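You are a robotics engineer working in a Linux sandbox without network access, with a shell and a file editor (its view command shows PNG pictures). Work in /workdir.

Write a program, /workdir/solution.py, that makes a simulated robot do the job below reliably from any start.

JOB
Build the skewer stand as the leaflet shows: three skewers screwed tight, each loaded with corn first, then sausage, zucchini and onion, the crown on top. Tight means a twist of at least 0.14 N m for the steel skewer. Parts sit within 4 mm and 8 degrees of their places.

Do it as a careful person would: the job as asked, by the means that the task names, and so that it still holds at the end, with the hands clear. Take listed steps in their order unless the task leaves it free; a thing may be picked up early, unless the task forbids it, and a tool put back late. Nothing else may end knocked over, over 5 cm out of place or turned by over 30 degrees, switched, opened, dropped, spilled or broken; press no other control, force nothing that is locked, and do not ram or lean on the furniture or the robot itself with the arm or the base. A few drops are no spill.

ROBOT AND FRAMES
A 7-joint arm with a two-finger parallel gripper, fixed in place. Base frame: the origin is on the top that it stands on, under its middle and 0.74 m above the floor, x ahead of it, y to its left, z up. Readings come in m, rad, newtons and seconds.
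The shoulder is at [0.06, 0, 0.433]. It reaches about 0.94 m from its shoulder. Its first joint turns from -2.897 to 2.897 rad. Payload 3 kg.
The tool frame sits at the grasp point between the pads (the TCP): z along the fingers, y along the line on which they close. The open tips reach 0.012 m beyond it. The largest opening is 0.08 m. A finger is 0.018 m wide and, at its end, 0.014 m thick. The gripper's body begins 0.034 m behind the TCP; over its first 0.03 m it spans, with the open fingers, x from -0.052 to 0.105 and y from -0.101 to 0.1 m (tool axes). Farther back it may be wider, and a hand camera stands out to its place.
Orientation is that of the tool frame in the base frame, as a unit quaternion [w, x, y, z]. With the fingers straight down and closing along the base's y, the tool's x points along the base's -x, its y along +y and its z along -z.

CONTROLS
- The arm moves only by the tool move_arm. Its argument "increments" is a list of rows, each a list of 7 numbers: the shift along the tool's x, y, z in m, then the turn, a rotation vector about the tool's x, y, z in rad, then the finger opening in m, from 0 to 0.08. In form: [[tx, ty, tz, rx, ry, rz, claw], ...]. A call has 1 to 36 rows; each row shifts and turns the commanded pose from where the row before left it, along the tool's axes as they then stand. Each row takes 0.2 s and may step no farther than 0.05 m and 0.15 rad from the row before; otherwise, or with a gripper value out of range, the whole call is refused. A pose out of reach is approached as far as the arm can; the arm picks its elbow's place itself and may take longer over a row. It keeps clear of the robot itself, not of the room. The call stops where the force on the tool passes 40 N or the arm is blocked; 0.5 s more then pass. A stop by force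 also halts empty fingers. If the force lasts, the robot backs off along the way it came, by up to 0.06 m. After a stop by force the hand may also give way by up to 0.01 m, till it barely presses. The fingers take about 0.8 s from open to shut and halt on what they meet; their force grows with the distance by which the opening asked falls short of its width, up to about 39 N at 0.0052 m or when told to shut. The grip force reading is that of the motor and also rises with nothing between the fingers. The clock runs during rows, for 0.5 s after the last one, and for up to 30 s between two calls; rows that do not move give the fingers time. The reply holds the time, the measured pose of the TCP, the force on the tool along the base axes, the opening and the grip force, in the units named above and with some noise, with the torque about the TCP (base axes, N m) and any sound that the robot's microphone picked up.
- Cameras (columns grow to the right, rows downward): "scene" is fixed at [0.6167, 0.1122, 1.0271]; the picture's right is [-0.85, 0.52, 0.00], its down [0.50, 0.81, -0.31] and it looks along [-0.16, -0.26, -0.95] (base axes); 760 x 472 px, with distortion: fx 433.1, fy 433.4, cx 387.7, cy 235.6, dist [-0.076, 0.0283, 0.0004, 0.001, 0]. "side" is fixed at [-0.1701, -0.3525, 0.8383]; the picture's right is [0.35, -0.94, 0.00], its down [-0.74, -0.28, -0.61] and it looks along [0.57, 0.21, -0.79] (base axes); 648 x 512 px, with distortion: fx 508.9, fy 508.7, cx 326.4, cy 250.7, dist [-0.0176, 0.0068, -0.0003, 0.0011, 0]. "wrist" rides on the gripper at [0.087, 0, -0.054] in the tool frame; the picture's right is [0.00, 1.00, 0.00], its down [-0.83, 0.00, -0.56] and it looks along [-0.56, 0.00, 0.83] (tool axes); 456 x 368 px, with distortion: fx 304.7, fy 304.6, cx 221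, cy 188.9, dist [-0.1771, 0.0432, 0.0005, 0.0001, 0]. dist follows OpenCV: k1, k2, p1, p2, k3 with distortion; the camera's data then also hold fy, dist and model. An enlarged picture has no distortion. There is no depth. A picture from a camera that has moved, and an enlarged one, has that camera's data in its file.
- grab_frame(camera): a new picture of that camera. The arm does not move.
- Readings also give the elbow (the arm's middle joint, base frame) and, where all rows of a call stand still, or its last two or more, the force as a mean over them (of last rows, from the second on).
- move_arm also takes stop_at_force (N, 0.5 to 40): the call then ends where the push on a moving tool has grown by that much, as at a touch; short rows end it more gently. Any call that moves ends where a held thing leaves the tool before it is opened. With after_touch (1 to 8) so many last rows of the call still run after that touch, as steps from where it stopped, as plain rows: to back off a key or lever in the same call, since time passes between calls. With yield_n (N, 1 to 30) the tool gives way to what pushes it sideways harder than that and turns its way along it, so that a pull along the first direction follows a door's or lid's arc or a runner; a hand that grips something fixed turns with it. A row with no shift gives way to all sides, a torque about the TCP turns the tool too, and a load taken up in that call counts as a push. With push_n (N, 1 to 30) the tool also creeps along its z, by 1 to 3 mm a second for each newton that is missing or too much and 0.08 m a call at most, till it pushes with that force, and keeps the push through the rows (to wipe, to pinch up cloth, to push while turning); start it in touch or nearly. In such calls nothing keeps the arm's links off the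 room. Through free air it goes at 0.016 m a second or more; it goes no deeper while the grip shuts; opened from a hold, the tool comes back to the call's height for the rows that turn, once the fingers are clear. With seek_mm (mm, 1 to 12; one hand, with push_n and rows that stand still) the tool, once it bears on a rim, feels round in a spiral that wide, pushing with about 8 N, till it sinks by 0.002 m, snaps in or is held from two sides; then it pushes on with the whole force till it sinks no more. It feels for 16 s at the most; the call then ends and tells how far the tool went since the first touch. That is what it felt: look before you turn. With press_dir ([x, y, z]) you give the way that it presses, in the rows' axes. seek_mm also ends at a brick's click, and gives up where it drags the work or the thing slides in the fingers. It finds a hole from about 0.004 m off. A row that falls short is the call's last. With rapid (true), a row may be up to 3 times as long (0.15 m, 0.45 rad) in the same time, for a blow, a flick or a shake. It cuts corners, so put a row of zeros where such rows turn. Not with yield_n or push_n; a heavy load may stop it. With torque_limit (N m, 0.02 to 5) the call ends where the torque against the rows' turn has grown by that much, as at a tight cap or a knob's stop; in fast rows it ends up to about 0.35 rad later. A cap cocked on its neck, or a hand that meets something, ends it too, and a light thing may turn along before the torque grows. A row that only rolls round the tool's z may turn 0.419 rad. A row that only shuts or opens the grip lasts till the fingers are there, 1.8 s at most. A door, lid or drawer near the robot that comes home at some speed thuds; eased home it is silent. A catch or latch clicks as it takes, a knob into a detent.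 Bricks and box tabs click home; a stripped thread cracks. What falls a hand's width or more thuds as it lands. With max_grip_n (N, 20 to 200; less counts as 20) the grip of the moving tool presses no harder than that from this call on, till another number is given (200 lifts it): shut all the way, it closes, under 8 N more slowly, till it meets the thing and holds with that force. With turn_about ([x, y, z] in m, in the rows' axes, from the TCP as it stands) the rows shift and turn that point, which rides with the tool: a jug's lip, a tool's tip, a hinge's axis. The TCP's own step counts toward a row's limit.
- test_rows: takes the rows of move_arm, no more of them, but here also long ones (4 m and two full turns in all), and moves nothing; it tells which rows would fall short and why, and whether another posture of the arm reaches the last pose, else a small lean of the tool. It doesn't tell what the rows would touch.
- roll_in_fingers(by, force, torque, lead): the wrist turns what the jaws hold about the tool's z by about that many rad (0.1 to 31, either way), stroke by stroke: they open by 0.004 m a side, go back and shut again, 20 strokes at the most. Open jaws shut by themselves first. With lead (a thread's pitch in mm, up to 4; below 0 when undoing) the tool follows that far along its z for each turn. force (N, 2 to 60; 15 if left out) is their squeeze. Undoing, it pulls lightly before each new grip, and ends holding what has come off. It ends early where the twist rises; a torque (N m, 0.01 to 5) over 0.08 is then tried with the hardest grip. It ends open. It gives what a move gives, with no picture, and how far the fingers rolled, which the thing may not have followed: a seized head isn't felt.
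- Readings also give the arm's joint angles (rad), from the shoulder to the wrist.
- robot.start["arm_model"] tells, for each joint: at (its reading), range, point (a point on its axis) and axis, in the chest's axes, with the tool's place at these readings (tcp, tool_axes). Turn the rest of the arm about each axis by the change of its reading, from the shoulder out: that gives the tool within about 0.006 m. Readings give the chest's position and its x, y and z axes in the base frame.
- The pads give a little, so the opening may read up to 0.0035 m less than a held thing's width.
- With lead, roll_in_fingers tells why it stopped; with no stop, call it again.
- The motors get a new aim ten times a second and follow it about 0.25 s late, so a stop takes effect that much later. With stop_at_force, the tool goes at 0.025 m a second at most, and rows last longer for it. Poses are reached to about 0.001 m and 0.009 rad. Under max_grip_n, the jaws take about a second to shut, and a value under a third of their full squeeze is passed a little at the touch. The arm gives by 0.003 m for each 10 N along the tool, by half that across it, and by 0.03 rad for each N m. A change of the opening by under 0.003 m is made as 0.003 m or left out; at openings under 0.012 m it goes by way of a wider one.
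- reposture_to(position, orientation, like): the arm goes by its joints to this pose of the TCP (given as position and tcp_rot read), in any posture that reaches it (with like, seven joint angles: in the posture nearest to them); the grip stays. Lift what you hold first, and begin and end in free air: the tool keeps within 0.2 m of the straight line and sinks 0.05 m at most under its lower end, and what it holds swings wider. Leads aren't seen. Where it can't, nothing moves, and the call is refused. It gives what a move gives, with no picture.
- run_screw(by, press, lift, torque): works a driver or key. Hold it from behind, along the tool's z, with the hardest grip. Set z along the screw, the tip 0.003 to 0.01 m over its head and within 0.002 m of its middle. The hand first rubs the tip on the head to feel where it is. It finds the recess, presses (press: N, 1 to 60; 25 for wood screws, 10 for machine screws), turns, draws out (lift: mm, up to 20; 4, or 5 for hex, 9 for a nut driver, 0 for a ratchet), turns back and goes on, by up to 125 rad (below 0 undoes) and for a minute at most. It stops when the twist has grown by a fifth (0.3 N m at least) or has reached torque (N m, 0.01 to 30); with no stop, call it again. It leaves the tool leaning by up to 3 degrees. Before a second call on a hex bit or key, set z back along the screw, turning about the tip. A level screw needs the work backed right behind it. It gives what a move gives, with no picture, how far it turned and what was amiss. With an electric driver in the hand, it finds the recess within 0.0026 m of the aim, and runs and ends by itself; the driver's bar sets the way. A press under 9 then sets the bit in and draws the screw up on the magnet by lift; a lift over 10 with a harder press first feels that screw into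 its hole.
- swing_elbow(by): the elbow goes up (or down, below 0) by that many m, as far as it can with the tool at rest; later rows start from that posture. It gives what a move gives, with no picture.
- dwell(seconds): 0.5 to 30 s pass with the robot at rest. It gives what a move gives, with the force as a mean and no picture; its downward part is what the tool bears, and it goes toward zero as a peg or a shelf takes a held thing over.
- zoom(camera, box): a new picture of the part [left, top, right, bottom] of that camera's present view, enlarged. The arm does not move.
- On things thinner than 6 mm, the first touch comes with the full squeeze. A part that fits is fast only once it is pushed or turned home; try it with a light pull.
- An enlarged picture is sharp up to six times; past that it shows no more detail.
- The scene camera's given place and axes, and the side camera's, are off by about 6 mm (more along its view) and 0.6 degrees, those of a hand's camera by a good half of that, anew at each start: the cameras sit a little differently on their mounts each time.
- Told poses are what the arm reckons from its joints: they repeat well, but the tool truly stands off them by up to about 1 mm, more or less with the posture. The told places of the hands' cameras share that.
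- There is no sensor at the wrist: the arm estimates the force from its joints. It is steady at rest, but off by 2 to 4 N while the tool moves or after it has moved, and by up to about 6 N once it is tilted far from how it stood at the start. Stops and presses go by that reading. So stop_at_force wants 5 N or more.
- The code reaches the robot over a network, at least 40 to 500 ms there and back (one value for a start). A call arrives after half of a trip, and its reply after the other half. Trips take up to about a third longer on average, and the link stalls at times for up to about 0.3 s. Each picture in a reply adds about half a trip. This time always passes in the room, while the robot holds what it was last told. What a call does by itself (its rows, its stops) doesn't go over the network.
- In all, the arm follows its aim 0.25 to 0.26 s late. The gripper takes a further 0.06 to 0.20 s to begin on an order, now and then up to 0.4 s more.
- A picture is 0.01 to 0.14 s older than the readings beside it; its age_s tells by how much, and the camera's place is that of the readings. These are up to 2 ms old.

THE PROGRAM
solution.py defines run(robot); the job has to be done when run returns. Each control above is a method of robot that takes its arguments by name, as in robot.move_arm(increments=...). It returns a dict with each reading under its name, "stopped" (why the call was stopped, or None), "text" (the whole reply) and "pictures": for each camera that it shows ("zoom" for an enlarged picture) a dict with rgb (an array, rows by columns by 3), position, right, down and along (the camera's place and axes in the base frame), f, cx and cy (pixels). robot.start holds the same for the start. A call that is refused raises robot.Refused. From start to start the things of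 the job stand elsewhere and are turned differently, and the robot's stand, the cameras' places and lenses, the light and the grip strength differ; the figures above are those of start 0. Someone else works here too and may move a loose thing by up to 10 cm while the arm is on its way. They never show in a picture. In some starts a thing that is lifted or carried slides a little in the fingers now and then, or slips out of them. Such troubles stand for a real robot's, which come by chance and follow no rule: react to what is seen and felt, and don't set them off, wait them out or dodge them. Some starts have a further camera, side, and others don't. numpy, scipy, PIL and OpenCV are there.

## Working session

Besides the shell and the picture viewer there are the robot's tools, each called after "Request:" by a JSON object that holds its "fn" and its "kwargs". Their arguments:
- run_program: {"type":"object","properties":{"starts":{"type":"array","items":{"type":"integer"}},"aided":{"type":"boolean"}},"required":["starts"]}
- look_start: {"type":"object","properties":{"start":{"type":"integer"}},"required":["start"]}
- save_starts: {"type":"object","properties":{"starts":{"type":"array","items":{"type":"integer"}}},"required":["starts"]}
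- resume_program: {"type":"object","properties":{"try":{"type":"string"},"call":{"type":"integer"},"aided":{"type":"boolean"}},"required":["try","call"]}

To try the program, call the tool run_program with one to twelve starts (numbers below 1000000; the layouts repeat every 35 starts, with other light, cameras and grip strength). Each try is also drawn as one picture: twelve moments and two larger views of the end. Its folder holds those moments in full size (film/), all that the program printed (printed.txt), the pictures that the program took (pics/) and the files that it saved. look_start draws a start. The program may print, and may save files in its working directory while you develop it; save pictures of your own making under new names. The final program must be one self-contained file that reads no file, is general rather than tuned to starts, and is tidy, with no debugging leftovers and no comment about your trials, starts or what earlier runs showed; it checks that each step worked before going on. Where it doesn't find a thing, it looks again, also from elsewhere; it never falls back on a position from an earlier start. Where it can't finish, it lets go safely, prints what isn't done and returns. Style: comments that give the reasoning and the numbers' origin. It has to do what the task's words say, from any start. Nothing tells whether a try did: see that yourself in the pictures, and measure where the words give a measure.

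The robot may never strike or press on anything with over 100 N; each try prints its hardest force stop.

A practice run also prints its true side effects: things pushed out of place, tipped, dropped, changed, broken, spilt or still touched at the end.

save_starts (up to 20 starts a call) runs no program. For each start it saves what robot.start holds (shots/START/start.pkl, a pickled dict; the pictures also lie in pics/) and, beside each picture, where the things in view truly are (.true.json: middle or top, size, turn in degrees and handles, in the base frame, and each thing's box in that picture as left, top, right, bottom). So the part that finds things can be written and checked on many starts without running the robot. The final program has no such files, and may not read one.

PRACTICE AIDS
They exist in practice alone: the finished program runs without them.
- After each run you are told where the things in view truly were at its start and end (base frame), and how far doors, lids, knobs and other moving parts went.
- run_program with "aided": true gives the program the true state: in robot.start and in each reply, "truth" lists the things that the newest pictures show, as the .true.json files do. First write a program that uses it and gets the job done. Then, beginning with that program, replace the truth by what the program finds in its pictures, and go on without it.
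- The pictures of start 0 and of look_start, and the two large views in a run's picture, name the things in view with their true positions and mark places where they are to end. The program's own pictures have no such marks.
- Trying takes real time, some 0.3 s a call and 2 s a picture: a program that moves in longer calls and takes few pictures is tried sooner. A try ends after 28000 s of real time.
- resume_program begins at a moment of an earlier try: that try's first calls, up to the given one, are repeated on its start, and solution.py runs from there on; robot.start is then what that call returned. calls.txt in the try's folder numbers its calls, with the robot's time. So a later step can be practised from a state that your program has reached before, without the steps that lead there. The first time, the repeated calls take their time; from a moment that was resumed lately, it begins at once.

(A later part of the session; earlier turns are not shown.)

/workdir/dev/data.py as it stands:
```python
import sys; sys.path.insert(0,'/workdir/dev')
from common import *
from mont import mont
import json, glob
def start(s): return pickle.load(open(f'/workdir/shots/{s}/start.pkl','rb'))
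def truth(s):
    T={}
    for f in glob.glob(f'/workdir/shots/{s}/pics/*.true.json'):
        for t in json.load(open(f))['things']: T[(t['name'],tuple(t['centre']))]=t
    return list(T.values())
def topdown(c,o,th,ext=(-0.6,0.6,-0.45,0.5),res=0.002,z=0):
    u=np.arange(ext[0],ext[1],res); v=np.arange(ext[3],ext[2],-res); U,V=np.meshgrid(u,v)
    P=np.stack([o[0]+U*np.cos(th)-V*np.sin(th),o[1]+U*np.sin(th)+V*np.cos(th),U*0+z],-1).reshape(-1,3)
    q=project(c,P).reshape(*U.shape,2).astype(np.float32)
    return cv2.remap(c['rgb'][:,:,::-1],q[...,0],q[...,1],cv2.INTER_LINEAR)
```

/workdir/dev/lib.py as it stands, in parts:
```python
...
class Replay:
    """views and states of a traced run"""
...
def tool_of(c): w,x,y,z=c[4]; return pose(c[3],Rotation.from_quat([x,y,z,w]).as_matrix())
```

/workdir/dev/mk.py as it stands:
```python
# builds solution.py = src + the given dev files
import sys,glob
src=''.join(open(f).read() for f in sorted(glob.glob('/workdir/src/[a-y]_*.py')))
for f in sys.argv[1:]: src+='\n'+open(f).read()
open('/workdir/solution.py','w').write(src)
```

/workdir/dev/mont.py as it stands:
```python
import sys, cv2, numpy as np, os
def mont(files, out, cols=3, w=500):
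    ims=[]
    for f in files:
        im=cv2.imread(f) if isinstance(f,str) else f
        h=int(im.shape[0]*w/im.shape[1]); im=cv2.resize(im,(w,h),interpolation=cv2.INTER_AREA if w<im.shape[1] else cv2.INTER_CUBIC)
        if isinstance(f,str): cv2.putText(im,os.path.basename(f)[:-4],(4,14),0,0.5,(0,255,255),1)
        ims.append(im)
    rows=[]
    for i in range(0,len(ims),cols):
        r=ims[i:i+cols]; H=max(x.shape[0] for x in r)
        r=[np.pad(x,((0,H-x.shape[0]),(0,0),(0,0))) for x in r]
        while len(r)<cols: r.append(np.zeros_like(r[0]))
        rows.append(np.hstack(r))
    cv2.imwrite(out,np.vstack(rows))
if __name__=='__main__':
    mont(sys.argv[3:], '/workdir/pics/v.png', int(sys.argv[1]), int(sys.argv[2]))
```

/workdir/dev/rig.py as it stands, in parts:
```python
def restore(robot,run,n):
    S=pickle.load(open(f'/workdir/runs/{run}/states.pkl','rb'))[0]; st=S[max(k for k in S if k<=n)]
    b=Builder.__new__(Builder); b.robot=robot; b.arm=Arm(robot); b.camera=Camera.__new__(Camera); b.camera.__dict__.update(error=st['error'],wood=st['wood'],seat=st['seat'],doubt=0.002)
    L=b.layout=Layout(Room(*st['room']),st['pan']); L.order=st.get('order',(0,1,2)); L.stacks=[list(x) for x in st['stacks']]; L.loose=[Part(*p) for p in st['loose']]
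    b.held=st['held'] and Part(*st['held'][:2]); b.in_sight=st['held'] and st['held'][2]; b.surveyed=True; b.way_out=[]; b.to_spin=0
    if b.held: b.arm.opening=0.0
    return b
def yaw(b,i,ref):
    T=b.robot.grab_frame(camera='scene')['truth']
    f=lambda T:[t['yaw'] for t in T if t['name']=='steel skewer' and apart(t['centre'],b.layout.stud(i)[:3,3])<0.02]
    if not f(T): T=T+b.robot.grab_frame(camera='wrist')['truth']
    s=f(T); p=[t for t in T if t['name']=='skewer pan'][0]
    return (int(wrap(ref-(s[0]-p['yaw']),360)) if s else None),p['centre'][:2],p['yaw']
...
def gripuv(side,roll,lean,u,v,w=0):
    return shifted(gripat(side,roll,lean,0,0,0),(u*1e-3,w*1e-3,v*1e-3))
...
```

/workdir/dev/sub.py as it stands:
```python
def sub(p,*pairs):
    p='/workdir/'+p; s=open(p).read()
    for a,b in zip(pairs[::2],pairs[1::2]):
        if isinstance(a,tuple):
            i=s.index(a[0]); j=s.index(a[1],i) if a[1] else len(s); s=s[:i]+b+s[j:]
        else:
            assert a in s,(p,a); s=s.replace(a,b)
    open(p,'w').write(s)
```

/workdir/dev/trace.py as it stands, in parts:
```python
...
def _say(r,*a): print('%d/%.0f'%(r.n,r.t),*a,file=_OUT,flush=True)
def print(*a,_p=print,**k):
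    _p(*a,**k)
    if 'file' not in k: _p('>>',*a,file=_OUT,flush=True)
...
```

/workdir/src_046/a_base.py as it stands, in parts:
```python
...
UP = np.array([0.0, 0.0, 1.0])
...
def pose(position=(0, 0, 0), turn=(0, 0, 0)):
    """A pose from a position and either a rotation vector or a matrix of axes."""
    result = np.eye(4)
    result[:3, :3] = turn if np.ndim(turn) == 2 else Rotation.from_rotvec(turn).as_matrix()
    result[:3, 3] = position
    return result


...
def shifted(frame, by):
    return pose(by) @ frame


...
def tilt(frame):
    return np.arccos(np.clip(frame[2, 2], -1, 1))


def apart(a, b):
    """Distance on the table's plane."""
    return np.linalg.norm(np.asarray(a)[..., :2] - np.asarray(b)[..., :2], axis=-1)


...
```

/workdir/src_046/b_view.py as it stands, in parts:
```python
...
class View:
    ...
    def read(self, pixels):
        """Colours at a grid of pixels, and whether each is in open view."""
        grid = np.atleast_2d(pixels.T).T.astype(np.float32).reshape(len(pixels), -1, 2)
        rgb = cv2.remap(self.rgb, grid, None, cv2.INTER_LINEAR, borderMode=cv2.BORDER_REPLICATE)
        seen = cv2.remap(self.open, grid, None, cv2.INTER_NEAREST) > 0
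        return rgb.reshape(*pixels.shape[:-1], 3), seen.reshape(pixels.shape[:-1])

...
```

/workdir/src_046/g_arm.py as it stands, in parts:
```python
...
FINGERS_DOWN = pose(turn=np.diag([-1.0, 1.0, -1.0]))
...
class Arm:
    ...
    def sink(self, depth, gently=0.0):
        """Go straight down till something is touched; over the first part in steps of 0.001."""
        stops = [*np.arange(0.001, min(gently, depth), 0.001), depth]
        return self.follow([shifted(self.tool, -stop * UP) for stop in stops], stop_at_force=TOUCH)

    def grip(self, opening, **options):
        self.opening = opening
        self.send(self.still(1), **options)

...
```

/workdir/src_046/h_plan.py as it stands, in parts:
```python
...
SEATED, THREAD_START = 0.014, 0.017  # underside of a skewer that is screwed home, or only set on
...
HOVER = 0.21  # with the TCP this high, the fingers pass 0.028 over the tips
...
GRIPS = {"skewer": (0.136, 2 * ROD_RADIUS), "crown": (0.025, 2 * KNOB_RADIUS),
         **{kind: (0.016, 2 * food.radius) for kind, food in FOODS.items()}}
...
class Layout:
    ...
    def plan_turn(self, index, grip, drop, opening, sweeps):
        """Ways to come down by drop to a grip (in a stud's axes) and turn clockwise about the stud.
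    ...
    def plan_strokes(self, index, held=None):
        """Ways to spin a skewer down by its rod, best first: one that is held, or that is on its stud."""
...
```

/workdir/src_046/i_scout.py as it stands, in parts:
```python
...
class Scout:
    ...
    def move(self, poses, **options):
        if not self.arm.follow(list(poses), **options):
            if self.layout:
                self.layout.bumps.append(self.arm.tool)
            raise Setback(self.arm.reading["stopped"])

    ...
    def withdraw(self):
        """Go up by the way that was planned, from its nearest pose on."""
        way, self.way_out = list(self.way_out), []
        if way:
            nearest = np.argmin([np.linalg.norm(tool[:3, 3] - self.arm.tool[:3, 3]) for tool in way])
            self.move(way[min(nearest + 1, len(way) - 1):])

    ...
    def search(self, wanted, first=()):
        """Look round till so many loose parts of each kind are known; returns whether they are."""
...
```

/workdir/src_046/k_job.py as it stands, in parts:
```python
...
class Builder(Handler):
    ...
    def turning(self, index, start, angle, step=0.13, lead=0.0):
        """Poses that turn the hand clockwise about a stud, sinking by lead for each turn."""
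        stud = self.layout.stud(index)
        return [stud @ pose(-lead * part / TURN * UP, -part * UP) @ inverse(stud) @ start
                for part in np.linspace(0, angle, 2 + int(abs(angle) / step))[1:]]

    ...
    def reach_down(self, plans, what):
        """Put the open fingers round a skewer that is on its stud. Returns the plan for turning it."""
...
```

Request:
{"fn": "resume_program", "kwargs": {"try": "046_start45", "call": 97, "aided": true}}

```text
start 45: the program ran to its end; ended at 280 s after 68 calls; force stops 0; side effects: none; picture: runs/051_start45/film.png
truly, at the start (base frame, m): skewer pan middle [0.344, -0.277, 0.013], turned -178.0 degrees; corn wheel middle [0.602, -0.073, 0.014], turned -136.0 degrees; sausage slice middle [0.376, -0.409, 0.013], turned -92.0 degrees; zucchini slice middle [0.705, -0.192, 0.011], turned 113.0 degrees; onion slice middle [0.669, -0.509, 0.012], turned 5.0 degrees; corn wheel middle [0.606, -0.152, 0.023], turned -95.0 degrees; sausage slice middle [0.621, -0.329, 0.022], turned 60.0 degrees; zucchini slice middle [0.72, -0.304, 0.011], turned 83.0 degrees; onion slice middle [0.494, -0.087, 0.012], turned 22.0 degrees; corn wheel middle [0.382, -0.097, 0.014], turned -57.0 degrees; sausage slice middle [0.605, -0.481, 0.013], turned -65.0 degrees; zucchini slice middle [0.597, -0.221, 0.02], turned -25.0 degrees; onion slice middle [0.529, -0.321, 0.021], turned -90.0 degrees; skewer crown middle [0.113, -0.178, 0.017], turned -156.0 degrees; steel skewer middle [0.202, -0.4, 0.078], turned -165.0 degrees; steel skewer middle [0.134, -0.356, 0.078], turned -152.0 degrees
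truly, at the end (base frame, m): skewer pan middle [0.345, -0.275, 0.013], turned -180.0 degrees; corn wheel middle [0.602, -0.073, 0.014], turned -136.0 degrees; sausage slice middle [0.376, -0.409, 0.013], turned -92.0 degrees; zucchini slice middle [0.705, -0.192, 0.011], turned 113.0 degrees; onion slice middle [0.669, -0.509, 0.012], turned 5.0 degrees; corn wheel middle [0.606, -0.152, 0.023], turned -95.0 degrees; sausage slice middle [0.621, -0.329, 0.022], turned 60.0 degrees; zucchini slice middle [0.72, -0.304, 0.011], turned 83.0 degrees; onion slice middle [0.494, -0.087, 0.012], turned 22.0 degrees; corn wheel middle [0.382, -0.097, 0.014], turned -57.0 degrees; sausage slice middle [0.605, -0.481, 0.013], turned -65.0 degrees; zucchini slice middle [0.597, -0.221, 0.02], turned -25.0 degrees; onion slice middle [0.529, -0.321, 0.021], turned -90.0 degrees; skewer crown middle [0.113, -0.178, 0.017], turned -156.0 degrees; steel skewer middle [0.202, -0.4, 0.078], turned -165.0 degrees; steel skewer middle [0.308, -0.266, 0.092], turned -24.0 degrees
[0.0107 0.0108 0.0109 0.0111 0.0113 0.0111 0.0109 0.0107]
2.5 -22 [0.344, -0.277] -179.0 0.0281 [-4.1, -3.0, -0.1] 0.17
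5.0 -19 [0.344, -0.277] -179.0 0.0281 [-3.0, -6.5, -1.3] 0.19
7.5 -17 [0.344, -0.277] -179.0 0.0281 [-3.8, -7.7, 0.7] 0.26
10.0 -17 [0.344, -0.276] -180.0 0.0277 [-3.5, -8.8, -2.3] 0.11
12.5 -17 [0.344, -0.276] -180.0 0.0277 [0.0, -3.8, 0.2] 0.19
15.0 -17 [0.344, -0.276] -180.0 0.0277 [-0.9, -6.5, -0.5] 0.09
17.5 -16 [0.344, -0.276] -180.0 0.0277 [2.1, -1.9, 0.8] 0.09
20.0 -17 [0.344, -0.276] -180.0 0.0277 [4.0, -2.1, 2.5] 0.06
22.5 -16 [0.344, -0.276] -180.0 0.0277 [3.9, -1.0, 0.6] 0.22
25.0 -16 [0.344, -0.276] -180.0 0.0277 [0.9, 1.5, 5.7] 0.11
27.5 -17 [0.344, -0.276] -180.0 0.0281 [-0.7, 2.7, 6.2] 0.06
30.0 -17 [0.344, -0.276] -180.0 0.0277 [-2.9, 2.7, 3.8] 0.03
32.5 -17 [0.344, -0.276] -180.0 0.0274 [-1.7, 3.4, 4.5] 0.09
35.0 -16 [0.344, -0.276] -180.0 0.0274 [-2.1, 2.8, 3.0] 0.21
37.5 -15 [0.344, -0.276] -180.0 0.0274 [1.0, 2.8, 0.7] 0.17
40.0 -13 [0.344, -0.276] -180.0 0.0277 [1.7, 0.7, 0.3] 0.19
42.5 -11 [0.344, -0.276] -180.0 0.0277 [3.6, 2.4, 0.1] 0.24
45.0 -11 [0.344, -0.276] -180.0 0.0277 [3.6, 1.0, 2.6] 0.25
47.5 -11 [0.344, -0.276] -180.0 0.0277 [3.4, 1.6, 2.5] 0.25
50.0 -11 [0.344, -0.276] -180.0 0.0277 [2.7, -0.6, 1.3] 0.13
52.5 -11 [0.344, -0.276] -180.0 0.0277 [1.9, 1.9, 1.8] 0.21
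55.0 -11 [0.344, -0.276] -180.0 0.0277 [0.4, -0.5, 2.3] 0.17
57.5 -11 [0.344, -0.276] -180.0 0.0277 [2.1, -1.2, 2.3] 0.16
60.0 -11 [0.344, -0.276] -180.0 0.0277 [0.0, -2.9, 2.7] 0.26
62.5 -11 [0.344, -0.276] -180.0 0.0277 [-0.2, -2.4, 3.7] 0.3
65.0 -11 [0.344, -0.276] -180.0 0.0277 [-4.8, -2.7, 3.2] 0.37
67.5 -11 [0.344, -0.276] -180.0 0.0274 [-4.5, -3.7, 3.0] 0.63
70.0 -11 [0.344, -0.276] -180.0 0.0274 [-8.9, -6.2, 4.4] 0.62
72.5 -10 [0.344, -0.276] -180.0 0.0274 [-9.8, -8.9, 2.4] 0.52
75.0 -9 [0.345, -0.275] -180.0 0.0277 [-6.0, -9.7, 0.2] 0.5
```

```bash
cd /workdir && cat >> dev/rig.py <<'EOF'
class Rig2:
    def __init__(s,robot,run,n,i,ref,N=200):
        s.b=restore(robot,run,n); s.a=s.b.arm; s.i=i; s.ref=ref; s.N=N; s.y=s.Y()[0]
    def Y(s): return yaw(s.b,s.i,s.ref)
    def at(s,deg): return s.b.turning(s.i,s.start,np.radians(deg)+1e-9)[-1]
    def reach(s,grip,sweep=6):
        b=s.b; y=s.Y(); b.layout.pan=shifted(b.layout.pan,np.r_[np.subtract(y[1],s.p0),0]) if hasattr(s,'p0') and apart(y[1],s.p0)>0.0015 else b.layout.pan
        if not hasattr(s,'p0') or apart(y[1],s.p0)>0.0015: s.p0=y[1]
        p=b.layout.plan_turn(s.i,grip,HOVER-0.025,0.04,[sweep])[0]; b.reach_down([p],'foot'); s.start=p.path[0]; s.pos=0; return p
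    def go(s,deg,step=0.13,**k):
        if abs(deg-s.pos)>1e-6: s.b.move([s.at(d) for d in np.linspace(s.pos,deg,2+int(abs(np.radians(deg-s.pos))/step))[1:]],**k); s.pos=deg
    def stroke(s,a,b,step=0.07,**k):
        s.go(a); s.a.grip(0.0,max_grip_n=s.N); s.go(b,step,**k); s.a.grip(0.04); s.y=s.Y()[0]; return s.y
    def loosen(s):
        if s.y<-19: return
        s.reach(gripuv(-1,0.13,0.75,-6.3,33.4))
        for a in (45,30,15,38,23,45,30,15):
            if s.y<-19: break
            s.stroke(a,a-min(15,s.y+28))
        s.go(0); s.b.withdraw()
    def test(s,tag,strokes,grip=None,**k):
        s.loosen(); L=[s.y]; p=s.reach(gripuv(1,0.13,0.75,-6.3,33.4) if grip is None else grip)
        L+=[s.stroke(*x,**k) for x in strokes]; print(tag,L,s.Y()[1:],'gap %.0f'%(p.gap*1e3)); s.go(0); s.b.withdraw()
EOF
cat > dev/e22.py <<'EOF'
def _run(robot):
    r=Rig2(robot,'046_start45',97,0,147.)
    r.test('long',[(0,45)]*4)
    r.test('thirds',[(0,15),(15,30),(30,45)]*3)
    r.test('back',[(30,45),(20,35),(10,25),(0,15)]*2)
    r.test('long slow',[(0,45)]*4,step=0.03)
    r.test('long fast',[(0,45)]*4,step=0.14)
    r.test('long yield',[(0,45)]*4,yield_n=2)
EOF
python3 dev/mk.py dev/trace.py dev/aid.py dev/rig.py dev/e22.py
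```

```text
(no output)
```

Request:
{"fn": "resume_program", "kwargs": {"try": "046_start45", "call": 97, "aided": true}}

```text
start 45: the program ran to its end; ended at 816 s after 384 calls; force stops 0; side effects: none; picture: runs/052_start45/film.png
truly, at the start (base frame, m): skewer pan middle [0.344, -0.277, 0.013], turned -178.0 degrees; corn wheel middle [0.602, -0.073, 0.014], turned -136.0 degrees; sausage slice middle [0.376, -0.409, 0.013], turned -92.0 degrees; zucchini slice middle [0.705, -0.192, 0.011], turned 113.0 degrees; onion slice middle [0.669, -0.509, 0.012], turned 5.0 degrees; corn wheel middle [0.606, -0.152, 0.023], turned -95.0 degrees; sausage slice middle [0.621, -0.329, 0.022], turned 60.0 degrees; zucchini slice middle [0.72, -0.304, 0.011], turned 83.0 degrees; onion slice middle [0.494, -0.087, 0.012], turned 22.0 degrees; corn wheel middle [0.382, -0.097, 0.014], turned -57.0 degrees; sausage slice middle [0.605, -0.481, 0.013], turned -65.0 degrees; zucchini slice middle [0.597, -0.221, 0.02], turned -25.0 degrees; onion slice middle [0.529, -0.321, 0.021], turned -90.0 degrees; skewer crown middle [0.113, -0.178, 0.017], turned -156.0 degrees; steel skewer middle [0.202, -0.4, 0.078], turned -165.0 degrees; steel skewer middle [0.134, -0.356, 0.078], turned -152.0 degrees
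truly, at the end (base frame, m): skewer pan middle [0.336, -0.272, 0.013], turned -180.0 degrees; corn wheel middle [0.602, -0.073, 0.014], turned -136.0 degrees; sausage slice middle [0.376, -0.409, 0.013], turned -92.0 degrees; zucchini slice middle [0.705, -0.192, 0.011], turned 113.0 degrees; onion slice middle [0.669, -0.509, 0.012], turned 5.0 degrees; corn wheel middle [0.606, -0.152, 0.023], turned -95.0 degrees; sausage slice middle [0.621, -0.329, 0.022], turned 60.0 degrees; zucchini slice middle [0.72, -0.304, 0.011], turned 83.0 degrees; onion slice middle [0.494, -0.087, 0.012], turned 22.0 degrees; corn wheel middle [0.382, -0.097, 0.014], turned -57.0 degrees; sausage slice middle [0.605, -0.481, 0.013], turned -65.0 degrees; zucchini slice middle [0.597, -0.221, 0.02], turned -25.0 degrees; onion slice middle [0.529, -0.321, 0.021], turned -90.0 degrees; skewer crown middle [0.113, -0.178, 0.017], turned -156.0 degrees; steel skewer middle [0.202, -0.4, 0.078], turned -165.0 degrees; steel skewer middle [0.299, -0.262, 0.092], turned -24.0 degrees
long [-24, -12, -9, -9, -6] ([0.344, -0.275], -180.0) gap 13
thirds [-19, -14, -8, -7, -8, -8, -8, -8, -7, -7] ([0.343, -0.274], 180.0) gap 13
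back [-25, -16, -15, -6, -6, -6, -4, -4, -4] ([0.342, -0.274], 180.0) gap 13
long slow [-4, -4, -4, -4, -4] ([0.339, -0.273], -180.0) gap 13
long fast [-4, -4, -3, -2, -1] ([0.337, -0.272], -180.0) gap 13
long yield [-26, -10, -9, -10, -9] ([0.336, -0.272], -180.0) gap 13
```

```bash
cd /workdir && grep -n "SCREW_ON\|TIGHTEN\|sink off" runs/046_start43/trace.txt | head -5; sed -n 70,95p runs/046_start43/calls.txt | tr '\n' ';'; grep -m3 "reach foot\|  yaw" runs/046_start43/trace.txt; grep -m7 "  yaw" runs/046_start43/trace.txt | tail -3
```

```text
4:58/90 SCREW_ON 0
13:79/122   sink off [ 0.3 -0.6] -> [ 0.4 -0.3] z 0.0248
16:84/127   sink off [-0.2 -0.1] -> [-0.1  0.5] z 0.0248
19:88/133   sink off [-0.2  0.2] -> [-0.4  0.1] z 0.0171
21:105/216 TIGHTEN 0
70 107.7 s grab_frame;71 109.6 s move_arm;72 109.8 s test_rows;73 116.1 s move_arm;74 116.2 s grab_frame;75 117.2 s move_arm;76 118.0 s move_arm;77 118.9 s move_arm;78 119.7 s move_arm;79 121.7 s move_arm;80 122.9 s move_arm;81 123.0 s grab_frame;82 124.0 s move_arm;83 124.9 s move_arm;84 127.1 s move_arm;85 128.3 s move_arm;86 128.5 s grab_frame;87 129.5 s move_arm;88 133.4 s move_arm;89 141.6 s move_arm;90 143.4 s move_arm;91 151.8 s move_arm;92 153.7 s move_arm;93 162.1 s move_arm;94 164.0 s move_arm;95 172.4 s move_arm;117/238   reach foot gap 17 side +1 [(162.0, ([0.289, 0.331], -92.0))]
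122/244     yaw (148.0, ([0.289, 0.331], -92.0)) F [-0.  0. -0.]
127/250     yaw (147.0, ([0.289, 0.331], -92.0)) F [1. 4. 2.]
142/269     yaw (147.0, ([0.289, 0.331], -92.0)) F [-2.  3.  3.]
196/412     yaw (None, ([0.289, 0.331], -92.0)) F [2. 1. 2.]
202/419     yaw (None, ([0.289, 0.331], -92.0)) F [ 0. -6.  0.]
```

```bash
cd /workdir && cat > dev/e22.py <<'EOF'
def _run(robot):
    b=restore(robot,'046_start43',105); a=b.arm; b.layout.stacks[0]=['skewer']
    p=b.reach_down(b.layout.plan_strokes(0),'rod'); start=a.tool
    print('lean',np.pi-tilt(start),yaw(b,0,147.))
    for N in (None,20,30,200):
        L=[];M=[]
        for k in range(2):
            b.move([start])
            if N: a.grip(0.0,max_grip_n=N)
            for q in b.turning(0,start,0.9,0.151):
                b.move([q],rest=2); L.append(a.reading['wrist_torque'][2])
            g=a.reading['grip_force']; a.grip(0.02); M.append(a.reading['wrist_torque'][2])
        print(N,g,L,'mean %.3f'%np.mean(L),'open',M)
    b.move([start]); b.withdraw()
EOF
python3 dev/mk.py dev/trace.py dev/aid.py dev/rig.py dev/e22.py
```

```text
(no output)
```

Request:
{"fn": "resume_program", "kwargs": {"try": "046_start43", "call": 105, "aided": true}}

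```text
start 43: the program ran to its end; ended at 329 s after 76 calls; force stops 0; side effects: none; picture: runs/053_start43/film.png
truly, at the start (base frame, m): skewer pan middle [0.289, 0.331, 0.013], turned -92.0 degrees; corn wheel middle [0.281, 0.576, 0.023], turned -10.0 degrees; sausage slice middle [0.139, 0.598, 0.013], turned -38.0 degrees; zucchini slice middle [0.434, 0.728, 0.011], turned -8.0 degrees; onion slice middle [0.143, 0.684, 0.012], turned 34.0 degrees; corn wheel middle [0.313, 0.504, 0.023], turned -83.0 degrees; sausage slice middle [0.314, 0.733, 0.013], turned 137.0 degrees; zucchini slice middle [0.055, 0.601, 0.011], turned 6.0 degrees; onion slice middle [0.438, 0.601, 0.021], turned -59.0 degrees; corn wheel middle [0.086, 0.507, 0.014], turned 0.0 degrees; sausage slice middle [0.43, 0.329, 0.013], turned -61.0 degrees; zucchini slice middle [0.076, 0.389, 0.011], turned 105.0 degrees; onion slice middle [0.409, 0.472, 0.021], turned 126.0 degrees; skewer crown middle [0.229, 0.107, 0.017], turned -93.0 degrees; steel skewer middle [0.422, 0.182, 0.078], turned -107.0 degrees; steel skewer middle [0.354, 0.053, 0.078], turned -85.0 degrees
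truly, at the end (base frame, m): skewer pan middle [0.295, 0.323, 0.013], turned -97.0 degrees; corn wheel middle [0.281, 0.576, 0.023], turned -10.0 degrees; sausage slice middle [0.139, 0.598, 0.013], turned -38.0 degrees; zucchini slice middle [0.434, 0.728, 0.011], turned -8.0 degrees; onion slice middle [0.143, 0.684, 0.012], turned 34.0 degrees; corn wheel middle [0.313, 0.504, 0.023], turned -83.0 degrees; sausage slice middle [0.314, 0.733, 0.013], turned 137.0 degrees; zucchini slice middle [0.055, 0.601, 0.011], turned 6.0 degrees; onion slice middle [0.438, 0.601, 0.021], turned -59.0 degrees; corn wheel middle [0.086, 0.507, 0.014], turned 0.0 degrees; sausage slice middle [0.43, 0.329, 0.013], turned -61.0 degrees; zucchini slice middle [0.076, 0.389, 0.011], turned 105.0 degrees; onion slice middle [0.409, 0.472, 0.021], turned 126.0 degrees; skewer crown middle [0.229, 0.107, 0.017], turned -93.0 degrees; steel skewer middle [0.422, 0.182, 0.078], turned -107.0 degrees; steel skewer middle [0.281, 0.288, 0.092], turned 65.0 degrees
lean 0.604083187303416 (-15, [0.289, 0.331], -92.0)
None 0.1 [0.26, 0.13, 0.0, -0.1, -0.01, -0.09, 0.17, 0.18, 0.05, -0.01, -0.15, -0.02] mean 0.034 open [-0.09, -0.02]
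20 18.7 [0.19, 0.34, 0.12, 0.14, 0.05, 0.09, 0.34, 0.16, 0.12, 0.15, 0.04, -0.2] mean 0.128 open [0.11, -0.16]
30 27.5 [-0.01, 0.02, 0.14, 0.08, -0.02, -0.08, 0.1, 0.2, -0.03, -0.01, -0.16, -0.02] mean 0.018 open [0.15, 0.05]
200 45.3 [0.11, 0.38, 0.03, 0.03, 0.26, 0.1, 0.17, 0.28, 0.3, 0.21, 0.11, -0.06] mean 0.160 open [-0.11, 0.0]
```

```bash
cd /workdir/dev && python3 - <<'EOF'
from lib import *
import re
for d in sorted(glob.glob('/workdir/runs/04[36]_*')+glob.glob('/workdir/runs/036_*')):
    run=d.split('/')[-1]; T=open(d+'/trace.txt').read(); g=re.search(r'GRIP (\S+)',T); m=re.search(r'(\d+)/(\d+) TIGHTEN 0',T)
    if not m: continue
    R=Replay(run); C={c[0]:c for c in R.calls}; n=int(m[1])
    print(run,g and g[1],n,m[2],'lean %.2f'%(np.pi-tilt(tool_of(C[n-1]))),[C[k][7][2] for k in range(n-12,n) if C[k][7]])
EOF
```

```text
036_start16 None 95 240 lean 0.30 [-0.22, -0.25, -0.24, -0.25, -0.26, -0.23, -0.08, -0.29, -0.26, -0.24, -0.2, -0.11]
036_start17 None 95 203 lean 0.45 [0.09, -0.01, 0.0, 0.07, -0.08, 0.02, -0.03, 0.01, -0.03, -0.15, -0.14, 0.08]
036_start18 None 108 192 lean 0.00 [0.12, 0.15, 0.18, 0.13, 0.14, 0.13, 0.06, 0.17, 0.0, 0.0, 0.13]
036_start20 None 82 172 lean 0.00 [0.12, 0.03, 0.06, 0.08, 0.15, 0.01, 0.06, 0.04, 0.09, 0.03]
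036_start21 None 86 178 lean 0.00 [-0.01, -0.03, -0.04, 0.0, -0.02, -0.15, -0.05, 0.02, -0.07, -0.05, -0.15]
036_start22 None 91 232 lean 0.15 [-0.17, -0.06, -0.13, -0.06, -0.13, -0.09, -0.13, -0.1, -0.07, -0.05, -0.2, -0.06]
036_start23 None 101 255 lean 0.45 [0.32, 0.21, 0.19, -0.02, 0.4, 0.32, 0.37, 0.16, 0.25, 0.25, 0.33, 0.15]
036_start25 None 88 230 lean 0.44 [-0.04, 0.1, 0.04, 0.1, 0.1, 0.2, 0.03, 0.19, 0.18, 0.11, 0.04, 0.08]
043_start1 38.6 83 168 lean 0.00 [0.09, 0.09, 0.07, 0.04, 0.0, -0.15, -0.1, -0.11, -0.16, -0.02, -0.07]
043_start15 36.5 120 333 lean 0.60 [-0.26, 0.0, -0.02, -0.02, -0.23, -0.05, -0.16, -0.15, -0.01, -0.04, -0.11]
043_start22 25.7 89 231 lean 0.15 [-0.14, -0.09, -0.06, 0.01, -0.09, -0.07, -0.18, -0.02, -0.14, -0.03, -0.23, 0.01]
043_start27 30.8 92 244 lean 0.14 [0.12, 0.05, 0.21, 0.03, 0.14, -0.02, 0.18, 0.14, 0.13, 0.17, 0.19, 0.13]
043_start28 20.7 84 186 lean 0.01 [0.03, 0.13, 0.33, 0.23, 0.12, 0.06, 0.13, 0.17, 0.28, 0.04, 0.13]
043_start30 36.9 93 209 lean 0.15 [0.1, 0.01, 0.06, -0.05, -0.11, 0.0, -0.01, 0.01, -0.02, 0.0, 0.03, 0.09]
043_start31 32.9 82 181 lean 0.01 [-0.1, 0.1, 0.08, 0.03, 0.12, 0.06, 0.04, 0.03, -0.03, 0.0]
043_start32 38.3 80 178 lean 0.00 [0.1, 0.21, 0.13, 0.07, 0.06, 0.14, 0.08, -0.04, 0.08, 0.02, 0.03]
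046_start33 37.7 83 204 lean 0.46 [-0.25, -0.2, -0.21, -0.21, -0.21, -0.15, -0.18, -0.2, -0.04, -0.14, -0.14, -0.1]
046_start34 23.9 92 210 lean 0.45 [0.13, 0.3, 0.14, 0.09, 0.1, 0.06, 0.14, 0.11, 0.23, 0.17, 0.14, 0.09]
046_start35 24.8 85 219 lean 0.30 [0.06, 0.06, 0.01, 0.14, -0.09, 0.04, 0.02, 0.0, 0.12, 0.03, 0.03, -0.03]
046_start36 30.5 80 158 lean 0.00 [0.04, -0.03, -0.08, -0.06, -0.07, -0.11, 0.01, -0.09, 0.1, -0.23]
046_start37 30.5 91 221 lean 0.30 [0.15, 0.16, -0.07, 0.19, 0.13, 0.05, 0.16, 0.18, 0.2, 0.11, 0.08, 0.09]
046_start38 28.9 86 231 lean 0.15 [0.01, -0.12, -0.18, -0.01, -0.04, -0.24, -0.23, -0.08, -0.11, -0.06, -0.17, 0.02]
046_start39 28.4 96 239 lean 0.60 [-0.06, -0.19, -0.02, -0.02, -0.01, -0.11, 0.05, 0.0, -0.07, -0.02, -0.03, -0.09]
046_start42 32.6 95 237 lean 0.16 [0.0, 0.02, -0.05, -0.02, -0.13, -0.09, -0.08, -0.2, -0.15, -0.16, -0.08, -0.09]
046_start43 45.1 105 216 lean 0.31 [0.06, -0.03, 0.16, -0.06, 0.01, 0.04, 0.03, 0.0, 0.02, 0.24, -0.11, 0.32]
046_start45 20.3 89 208 lean 0.15 [0.17, 0.02, 0.0, 0.01, 0.02, -0.03, 0.1, 0.01, 0.11, -0.02, 0.12, 0.07]
046_start46 23.7 78 150 lean 0.01 [-0.05, -0.1, -0.16, -0.15, -0.1, 0.0, -0.12, 0.03, -0.09, -0.02]
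046_start50 28.3 96 226 lean 0.30 [-0.07, 0.0, -0.08, 0.03, -0.12, -0.16, -0.28, -0.18, 0.03, 0.04, 0.04, -0.09]
```

```bash
cd /workdir && grep -m3 "reach foot\|  yaw" runs/043_start32/trace.txt; grep -m7 "  yaw" runs/043_start32/trace.txt | tail -3; sed -n 78,82p runs/043_start32/calls.txt; cat > dev/e22.py <<'EOF'
def _run(robot):
    b=restore(robot,'043_start32',80); a=b.arm; b.layout.stacks[0]=['skewer']
    p=b.layout.plan_turn(0,pose((THREAD_START+GRIPS['skewer'][0])*UP)@FINGERS_DOWN,HOVER-0.153,0.02,[8])
    p=b.reach_down(p,'rod'); start=a.tool
    print('lean',np.pi-tilt(start),yaw(b,0,0.))
    D={None:[],20:[],200:[]}
    for k in range(12):
        for N in D:
            b.move([start])
            if N: a.grip(0.0,max_grip_n=N)
            for q in b.turning(0,start,0.6,0.101):
                b.move([q]); D[N].append(a.reading['wrist_torque'][2])
            a.grip(0.02)
    for N,L in D.items(): L=np.reshape(L,(12,-1)); print(N,L.mean(0),'mean %.3f +- %.3f'%(L.mean(),L.mean(1).std()/12**.5))
    b.move([start]); b.withdraw(); print(yaw(b,0,0.))
EOF
python3 dev/mk.py dev/trace.py dev/aid.py dev/rig.py dev/e22.py
```

```text
96/211   reach foot gap 17 side +1 [(198.0, ([0.275, -0.31], -179.0))]
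101/218     yaw (192.0, ([0.275, -0.31], -179.0)) F [ 1. -2. -0.]
106/224     yaw (180.0, ([0.275, -0.31], -179.0)) F [ 1. -4. -1.]
121/244     yaw (180.0, ([0.275, -0.31], -179.0)) F [ 3.  2. -0.]
169/368     yaw (87.0, ([0.275, -0.31], -179.0)) F [1. 0. 4.]
174/375     yaw (82.0, ([0.275, -0.31], -179.0)) F [4. 1. 4.]
78 168.5 s move_arm
79 176.7 s move_arm
80 177.9 s move_arm
81 182.3 s move_arm
82 184.3 s swing_elbow
```

Request:
{"fn": "resume_program", "kwargs": {"try": "043_start32", "call": 80, "aided": true}}

```text
start 32: the program ran to its end; ended at 572 s after 319 calls; force stops 0; side effects: none; picture: runs/054_start32/film.png
truly, at the start (base frame, m): skewer pan middle [0.275, -0.31, 0.013], turned -179.0 degrees; corn wheel middle [0.347, -0.135, 0.014], turned 165.0 degrees; sausage slice middle [0.544, -0.491, 0.018], turned 27.0 degrees; zucchini slice middle [0.451, -0.094, 0.011], turned 27.0 degrees; onion slice middle [0.667, -0.195, 0.012], turned 126.0 degrees; corn wheel middle [0.435, -0.216, 0.023], turned 168.0 degrees; sausage slice middle [0.528, -0.405, 0.022], turned 100.0 degrees; zucchini slice middle [0.585, -0.363, 0.02], turned 95.0 degrees; onion slice middle [0.672, -0.327, 0.012], turned 77.0 degrees; corn wheel middle [0.572, -0.58, 0.014], turned -82.0 degrees; sausage slice middle [0.303, -0.443, 0.013], turned 81.0 degrees; zucchini slice middle [0.586, -0.205, 0.02], turned 20.0 degrees; onion slice middle [0.43, -0.445, 0.021], turned -49.0 degrees; skewer crown middle [0.053, -0.222, 0.017], turned -160.0 degrees; steel skewer middle [0.14, -0.458, 0.078], turned -171.0 degrees; steel skewer middle [0.059, -0.405, 0.078], turned 164.0 degrees
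truly, at the end (base frame, m): skewer pan middle [0.276, -0.308, 0.013], turned 180.0 degrees; corn wheel middle [0.347, -0.135, 0.014], turned 165.0 degrees; sausage slice middle [0.544, -0.491, 0.018], turned 27.0 degrees; zucchini slice middle [0.451, -0.094, 0.011], turned 27.0 degrees; onion slice middle [0.667, -0.195, 0.012], turned 126.0 degrees; corn wheel middle [0.435, -0.216, 0.023], turned 168.0 degrees; sausage slice middle [0.528, -0.405, 0.022], turned 100.0 degrees; zucchini slice middle [0.585, -0.363, 0.02], turned 95.0 degrees; onion slice middle [0.672, -0.327, 0.012], turned 77.0 degrees; corn wheel middle [0.572, -0.58, 0.014], turned -82.0 degrees; sausage slice middle [0.303, -0.443, 0.013], turned 81.0 degrees; zucchini slice middle [0.586, -0.205, 0.02], turned 20.0 degrees; onion slice middle [0.43, -0.445, 0.021], turned -49.0 degrees; skewer crown middle [0.053, -0.222, 0.017], turned -160.0 degrees; steel skewer middle [0.14, -0.458, 0.078], turned -171.0 degrees; steel skewer middle [0.239, -0.299, 0.092], turned 18.0 degrees
lean 0.00447006828157015 (162, [0.275, -0.31], -179.0)
None [-0.0058  0.075   0.1117  0.0758  0.045  -0.0042] mean 0.050 +- 0.019
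20 [0.0608 0.0533 0.0675 0.0267 0.0592 0.0558] mean 0.054 +- 0.008
200 [0.0617 0.1283 0.0558 0.0975 0.0667 0.065 ] mean 0.079 +- 0.010
(162, [0.276, -0.308], 180.0)
```

```bash
cd /workdir && python3 - <<'EOF'
import sys; sys.path.insert(0,'dev')
from sub import sub
sub('dev/rig.py','''        for a in (45,30,15,38,23,45,30,15):
            if s.y<-19: break
            s.stroke(a,a-min(15,s.y+28))''','''        L=[]
        for a,b in ((45,20),(25,0),(35,10),(45,0),(40,0),(35,0),(45,0),(40,0),(35,0),(45,0),(40,0),(35,0)):
            if s.y<-16: break
            L.append(s.stroke(a,b,0.14))
        print('  loosened',L)''',"if s.y<-19: return\n        s.reach","if s.y<-16: return\n        s.reach")
EOF
cat > dev/e22.py <<'EOF'
def _run(robot):
    r=Rig2(robot,'046_start45',97,0,147.)
    S=[(0,45),(5,45),(10,45),(0,45),(5,45)]
    r.test('fast',S,step=0.14)
    r.test('rapid .27',S,step=0.27,rapid=True)
    r.test('rapid .4',S,step=0.42,rapid=True)
    r.test('deep',S,gripuv(1,0.13,0.75,-4,29.5),step=0.14)
    r.test('high',S,gripuv(1,0.13,0.75,-4,36.5),step=0.14)
    r.test('other side',S,gripuv(-1,0.13,0.75,-6.3,33.4),step=0.14)
    r.test('lean .9',S,gripuv(1,0.14,0.85,-1,31),step=0.14)
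    r.test('roll .2',S,gripuv(1,0.2,0.75,-5,33),step=0.14)
EOF
python3 dev/mk.py dev/trace.py dev/aid.py dev/rig.py dev/e22.py
```

```text
(no output)
```

Request:
{"fn": "resume_program", "kwargs": {"try": "046_start45", "call": 97, "aided": true}}

```text
start 45: the program ran to its end; ended at 1005 s after 514 calls; force stops 0; side effects: none; picture: runs/055_start45/film.png
truly, at the start (base frame, m): skewer pan middle [0.344, -0.277, 0.013], turned -178.0 degrees; corn wheel middle [0.602, -0.073, 0.014], turned -136.0 degrees; sausage slice middle [0.376, -0.409, 0.013], turned -92.0 degrees; zucchini slice middle [0.705, -0.192, 0.011], turned 113.0 degrees; onion slice middle [0.669, -0.509, 0.012], turned 5.0 degrees; corn wheel middle [0.606, -0.152, 0.023], turned -95.0 degrees; sausage slice middle [0.621, -0.329, 0.022], turned 60.0 degrees; zucchini slice middle [0.72, -0.304, 0.011], turned 83.0 degrees; onion slice middle [0.494, -0.087, 0.012], turned 22.0 degrees; corn wheel middle [0.382, -0.097, 0.014], turned -57.0 degrees; sausage slice middle [0.605, -0.481, 0.013], turned -65.0 degrees; zucchini slice middle [0.597, -0.221, 0.02], turned -25.0 degrees; onion slice middle [0.529, -0.321, 0.021], turned -90.0 degrees; skewer crown middle [0.113, -0.178, 0.017], turned -156.0 degrees; steel skewer middle [0.202, -0.4, 0.078], turned -165.0 degrees; steel skewer middle [0.134, -0.356, 0.078], turned -152.0 degrees
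truly, at the end (base frame, m): skewer pan middle [0.337, -0.27, 0.013], turned -180.0 degrees; corn wheel middle [0.602, -0.073, 0.014], turned -136.0 degrees; sausage slice middle [0.376, -0.409, 0.013], turned -92.0 degrees; zucchini slice middle [0.705, -0.192, 0.011], turned 113.0 degrees; onion slice middle [0.669, -0.509, 0.012], turned 5.0 degrees; corn wheel middle [0.606, -0.152, 0.023], turned -95.0 degrees; sausage slice middle [0.621, -0.329, 0.022], turned 60.0 degrees; zucchini slice middle [0.72, -0.304, 0.011], turned 83.0 degrees; onion slice middle [0.494, -0.087, 0.012], turned 22.0 degrees; corn wheel middle [0.382, -0.097, 0.014], turned -57.0 degrees; sausage slice middle [0.605, -0.481, 0.013], turned -65.0 degrees; zucchini slice middle [0.597, -0.221, 0.02], turned -25.0 degrees; onion slice middle [0.529, -0.321, 0.021], turned -90.0 degrees; skewer crown middle [0.113, -0.178, 0.017], turned -156.0 degrees; steel skewer middle [0.202, -0.4, 0.078], turned -165.0 degrees; steel skewer middle [0.3, -0.261, 0.092], turned -32.0 degrees
fast [-24, -9, -7, -8, -7, -6] ([0.344, -0.275], -180.0) gap 13
  loosened [-6, -21]
rapid .27 [-21, -8, -7, -8, -8, -7] ([0.343, -0.274], 179.0) gap 13
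  loosened [-7, -7, -7, -7, -7, -7, -7, -7, -7, -7, -8, -8]
rapid .4 [-8, -7, -7, -7, -6, -3] ([0.342, -0.273], 180.0) gap 13
  loosened [-3, -3, -3, -3, -10, -24]
deep [-24, -4, -1, -1, -1, -1] ([0.341, -0.273], -180.0) gap 9
  loosened [-1, -1, -1, -5, -7, -24]
high [-24, -9, -7, -7, -7, -7] ([0.34, -0.271], 179.0) gap 16
  loosened [-7, -7, -8, -22]
other side [-22, -9, -7, -7, -7, -7] ([0.338, -0.274], -179.0) gap 13
  loosened [-7, -7, -13, -55]
lean .9 [-55, -11, -2, -1, -1, -1] ([0.338, -0.272], -180.0) gap 7
  loosened [-1, -1, -1, -1, -1, -1, -2, -4, -4, -4, -5, -6]
roll .2 [-6, -5, -5, -3, -2, -1] ([0.337, -0.27], -180.0) gap 12
```

```bash
cd /workdir && python3 - <<'EOF'
import sys; sys.path.insert(0,'dev')
from sub import sub
sub('dev/rig.py','s.reach(gripuv(-1,0.13,0.75,-6.3,33.4))','s.reach(gripuv(-1,0.13,0.75,-3,30))',"print('  loosened',L)","_say(s.b.robot,'  loosened',L); L[-1]>-16 and print('stuck')")
EOF
cat > dev/e22.py <<'EOF'
def _run(robot):
    r=Rig2(robot,'046_start45',97,0,147.)
    S=[(0,45),(5,45),(0,45)]
    for u,v in ((-6,29.5),(-4,31.5),(-2,31.5),(-2,33.5),(-2,29.5),(-4,28),(-8,29.5),(-4,29.5)):
        r.test((u,v),S,gripuv(1,0.13,0.75,u,v),step=0.14)
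    r.test('slow',S,gripuv(1,0.13,0.75,-4,29.5),step=0.05)
    for u,v in ((-2,30),(0,30),(2,30),(-2,28.5)):
        r.test((0.85,u,v),S,gripuv(1,0.14,0.85,u,v),step=0.14)
    # floor
    r.reach(gripuv(1,0.13,0.75,-4,29.5)); r.a.sink(0.012,gently=0.012); print('floor touch',r.a.reading['position'],r.a.reading['stopped']); r.b.withdraw()
EOF
python3 dev/mk.py dev/trace.py dev/aid.py dev/rig.py dev/e22.py
```

```text
(no output)
```

Request:
{"fn": "resume_program", "kwargs": {"try": "046_start45", "call": 97, "aided": true}}

```text
start 45: the program ran to its end; ended at 1226 s after 619 calls; force stops 0; side effects: sk pan is still touched; picture: runs/056_start45/film.png
truly, at the start (base frame, m): skewer pan middle [0.344, -0.277, 0.013], turned -178.0 degrees; corn wheel middle [0.602, -0.073, 0.014], turned -136.0 degrees; sausage slice middle [0.376, -0.409, 0.013], turned -92.0 degrees; zucchini slice middle [0.705, -0.192, 0.011], turned 113.0 degrees; onion slice middle [0.669, -0.509, 0.012], turned 5.0 degrees; corn wheel middle [0.606, -0.152, 0.023], turned -95.0 degrees; sausage slice middle [0.621, -0.329, 0.022], turned 60.0 degrees; zucchini slice middle [0.72, -0.304, 0.011], turned 83.0 degrees; onion slice middle [0.494, -0.087, 0.012], turned 22.0 degrees; corn wheel middle [0.382, -0.097, 0.014], turned -57.0 degrees; sausage slice middle [0.605, -0.481, 0.013], turned -65.0 degrees; zucchini slice middle [0.597, -0.221, 0.02], turned -25.0 degrees; onion slice middle [0.529, -0.321, 0.021], turned -90.0 degrees; skewer crown middle [0.113, -0.178, 0.017], turned -156.0 degrees; steel skewer middle [0.202, -0.4, 0.078], turned -165.0 degrees; steel skewer middle [0.134, -0.356, 0.078], turned -152.0 degrees
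truly, at the end (base frame, m): skewer pan middle [0.332, -0.272, 0.013], turned -179.0 degrees; corn wheel middle [0.602, -0.073, 0.014], turned -136.0 degrees; sausage slice middle [0.376, -0.409, 0.013], turned -92.0 degrees; zucchini slice middle [0.705, -0.192, 0.011], turned 113.0 degrees; onion slice middle [0.669, -0.509, 0.012], turned 5.0 degrees; corn wheel middle [0.606, -0.152, 0.023], turned -95.0 degrees; sausage slice middle [0.621, -0.329, 0.022], turned 60.0 degrees; zucchini slice middle [0.72, -0.304, 0.011], turned 83.0 degrees; onion slice middle [0.494, -0.087, 0.012], turned 22.0 degrees; corn wheel middle [0.382, -0.097, 0.014], turned -57.0 degrees; sausage slice middle [0.605, -0.481, 0.013], turned -65.0 degrees; zucchini slice middle [0.597, -0.221, 0.02], turned -25.0 degrees; onion slice middle [0.529, -0.321, 0.021], turned -90.0 degrees; skewer crown middle [0.113, -0.178, 0.017], turned -156.0 degrees; steel skewer middle [0.202, -0.4, 0.078], turned -165.0 degrees; steel skewer middle [0.296, -0.263, 0.092], turned -32.0 degrees
(-6, 29.5) [-24, -6, 0, 0] ([0.344, -0.276], -179.0) gap 9
(-4, 31.5) [-22, -5, -1, -1] ([0.342, -0.276], -179.0) gap 11
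(-2, 31.5) [-55, -11, -2, 0] ([0.341, -0.275], -179.0) gap 11
(-2, 33.5) [-21, -1, -1, -1] ([0.34, -0.274], -180.0) gap 13
(-2, 29.5) [-54, -13, -3, -1] ([0.339, -0.274], -180.0) gap 9
(-4, 28) [-48, -9, -1, -1] ([0.338, -0.274], -179.0) gap 8
(-8, 29.5) [-56, -13, 0, -1] ([0.336, -0.273], -180.0) gap 9
(-4, 29.5) [-19, -1, -1, -1] ([0.335, -0.272], 180.0) gap 9
slow [-24, -7, -6, -6] ([0.334, -0.272], -179.0) gap 9
(0.85, -2, 30) [-56, -13, -5, -2] ([0.333, -0.272], -179.0) gap 6
(0.85, 0, 30) [-23, -1, 0, 0] ([0.332, -0.272], -179.0) gap 6
(0.85, 2, 30) [-19, -5, -1, -1] ([0.333, -0.273], -179.0) gap 6
(0.85, -2, 28.5) [-52, -8, -1, 0] ([0.332, -0.272], -179.0) gap 4
Traceback (most recent call last):
  File "solution.py", line 1974, in run
    try: _run(spy)
         ~~~~^^^^^
  File "solution.py", line 2083, in _run
    r.reach(gripuv(1,0.13,0.75,-4,29.5)); r.a.sink(0.012,gently=0.012); print('floor touch',r.a.reading['position'],r.a.reading['stopped']); r.b.withdraw()
                                          ~~~~~~~~^^^^^^^^^^^^^^^^^^^^
  File "solution.py", line 1933, in g
    if after: after(self,o,*a,**k)
              ~~~~~^^^^^^^^^^^^^^^
  File "solution.py", line 1958, in <lambda>
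    _wrap(Arm,'sink',lambda a,o,*x,**k:k and _say(a.robot,'  sink off',(a._off*1e3).round(1),'->',((place(a.tool,a._aim[0])-a._aim[1])[:2]*1e3).round(1),'z %.4f'%place(a.tool,a._aim[0])[2]))
                                                                        ^^^^^^
AttributeError: 'Arm' object has no attribute '_off'
```

```bash
cd /workdir && grep "  !" runs/056_start45/trace.txt | tail -3; cat dev/t67.py
```

```text
619/1225   ! stopped in row 5: touch z 0.0269 F [-0.6, 0.2, 1.0]
from lib import *
import sys
def gripat(side,roll,lean,h,x,z):
    turn = Rotation.align_vectors([UP, (1, 0, 0)], [unit(np.array([lean, roll * side, -1])), (1, 0, 0)],weights=[np.inf, 1])[0].as_matrix()
    return pose(h * UP, turn) @ pose((-x, 0, -z))
V=[(1,0.14,0.62,0.025,0.003,0.009),(1,0.14,0.62,0.025,-0.003,0.009),(1,0.14,0.7,0.025,-0.002,0.009),(1,0.14,0.8,0.025,-0.002,0.009),(1,0.14,0.8,0.025,0.001,0.009),(-1,0.14,0.62,0.025,0.003,0.009)]
for s in range(int(sys.argv[1]),35,2):
    L=true_layout(s); out=[]
    for v in V:
        G={}
        for order in permutations(range(3)):
            g=[]
            for i in range(3):
                key=(order[i],frozenset(order[:i]))
                if key not in G:
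                    t=Layout(L.room,L.pan); t.loose=[p for p in L.loose if p.kind!='skewer']; t.order,t.stacks=order,[['skewer']]*i
                    G[key]=t.plan_turn(i,gripat(*v),HOVER-0.025,0.04,[2])[0].gap
                g.append(G[key])
            G[order]=g
        best=max((G[o] for o in permutations(range(3))),key=min)
        out.append(' '.join('%3.0f'%(x*1e3) for x in best))
    print('%2d'%s,' | '.join(out),flush=True)
```

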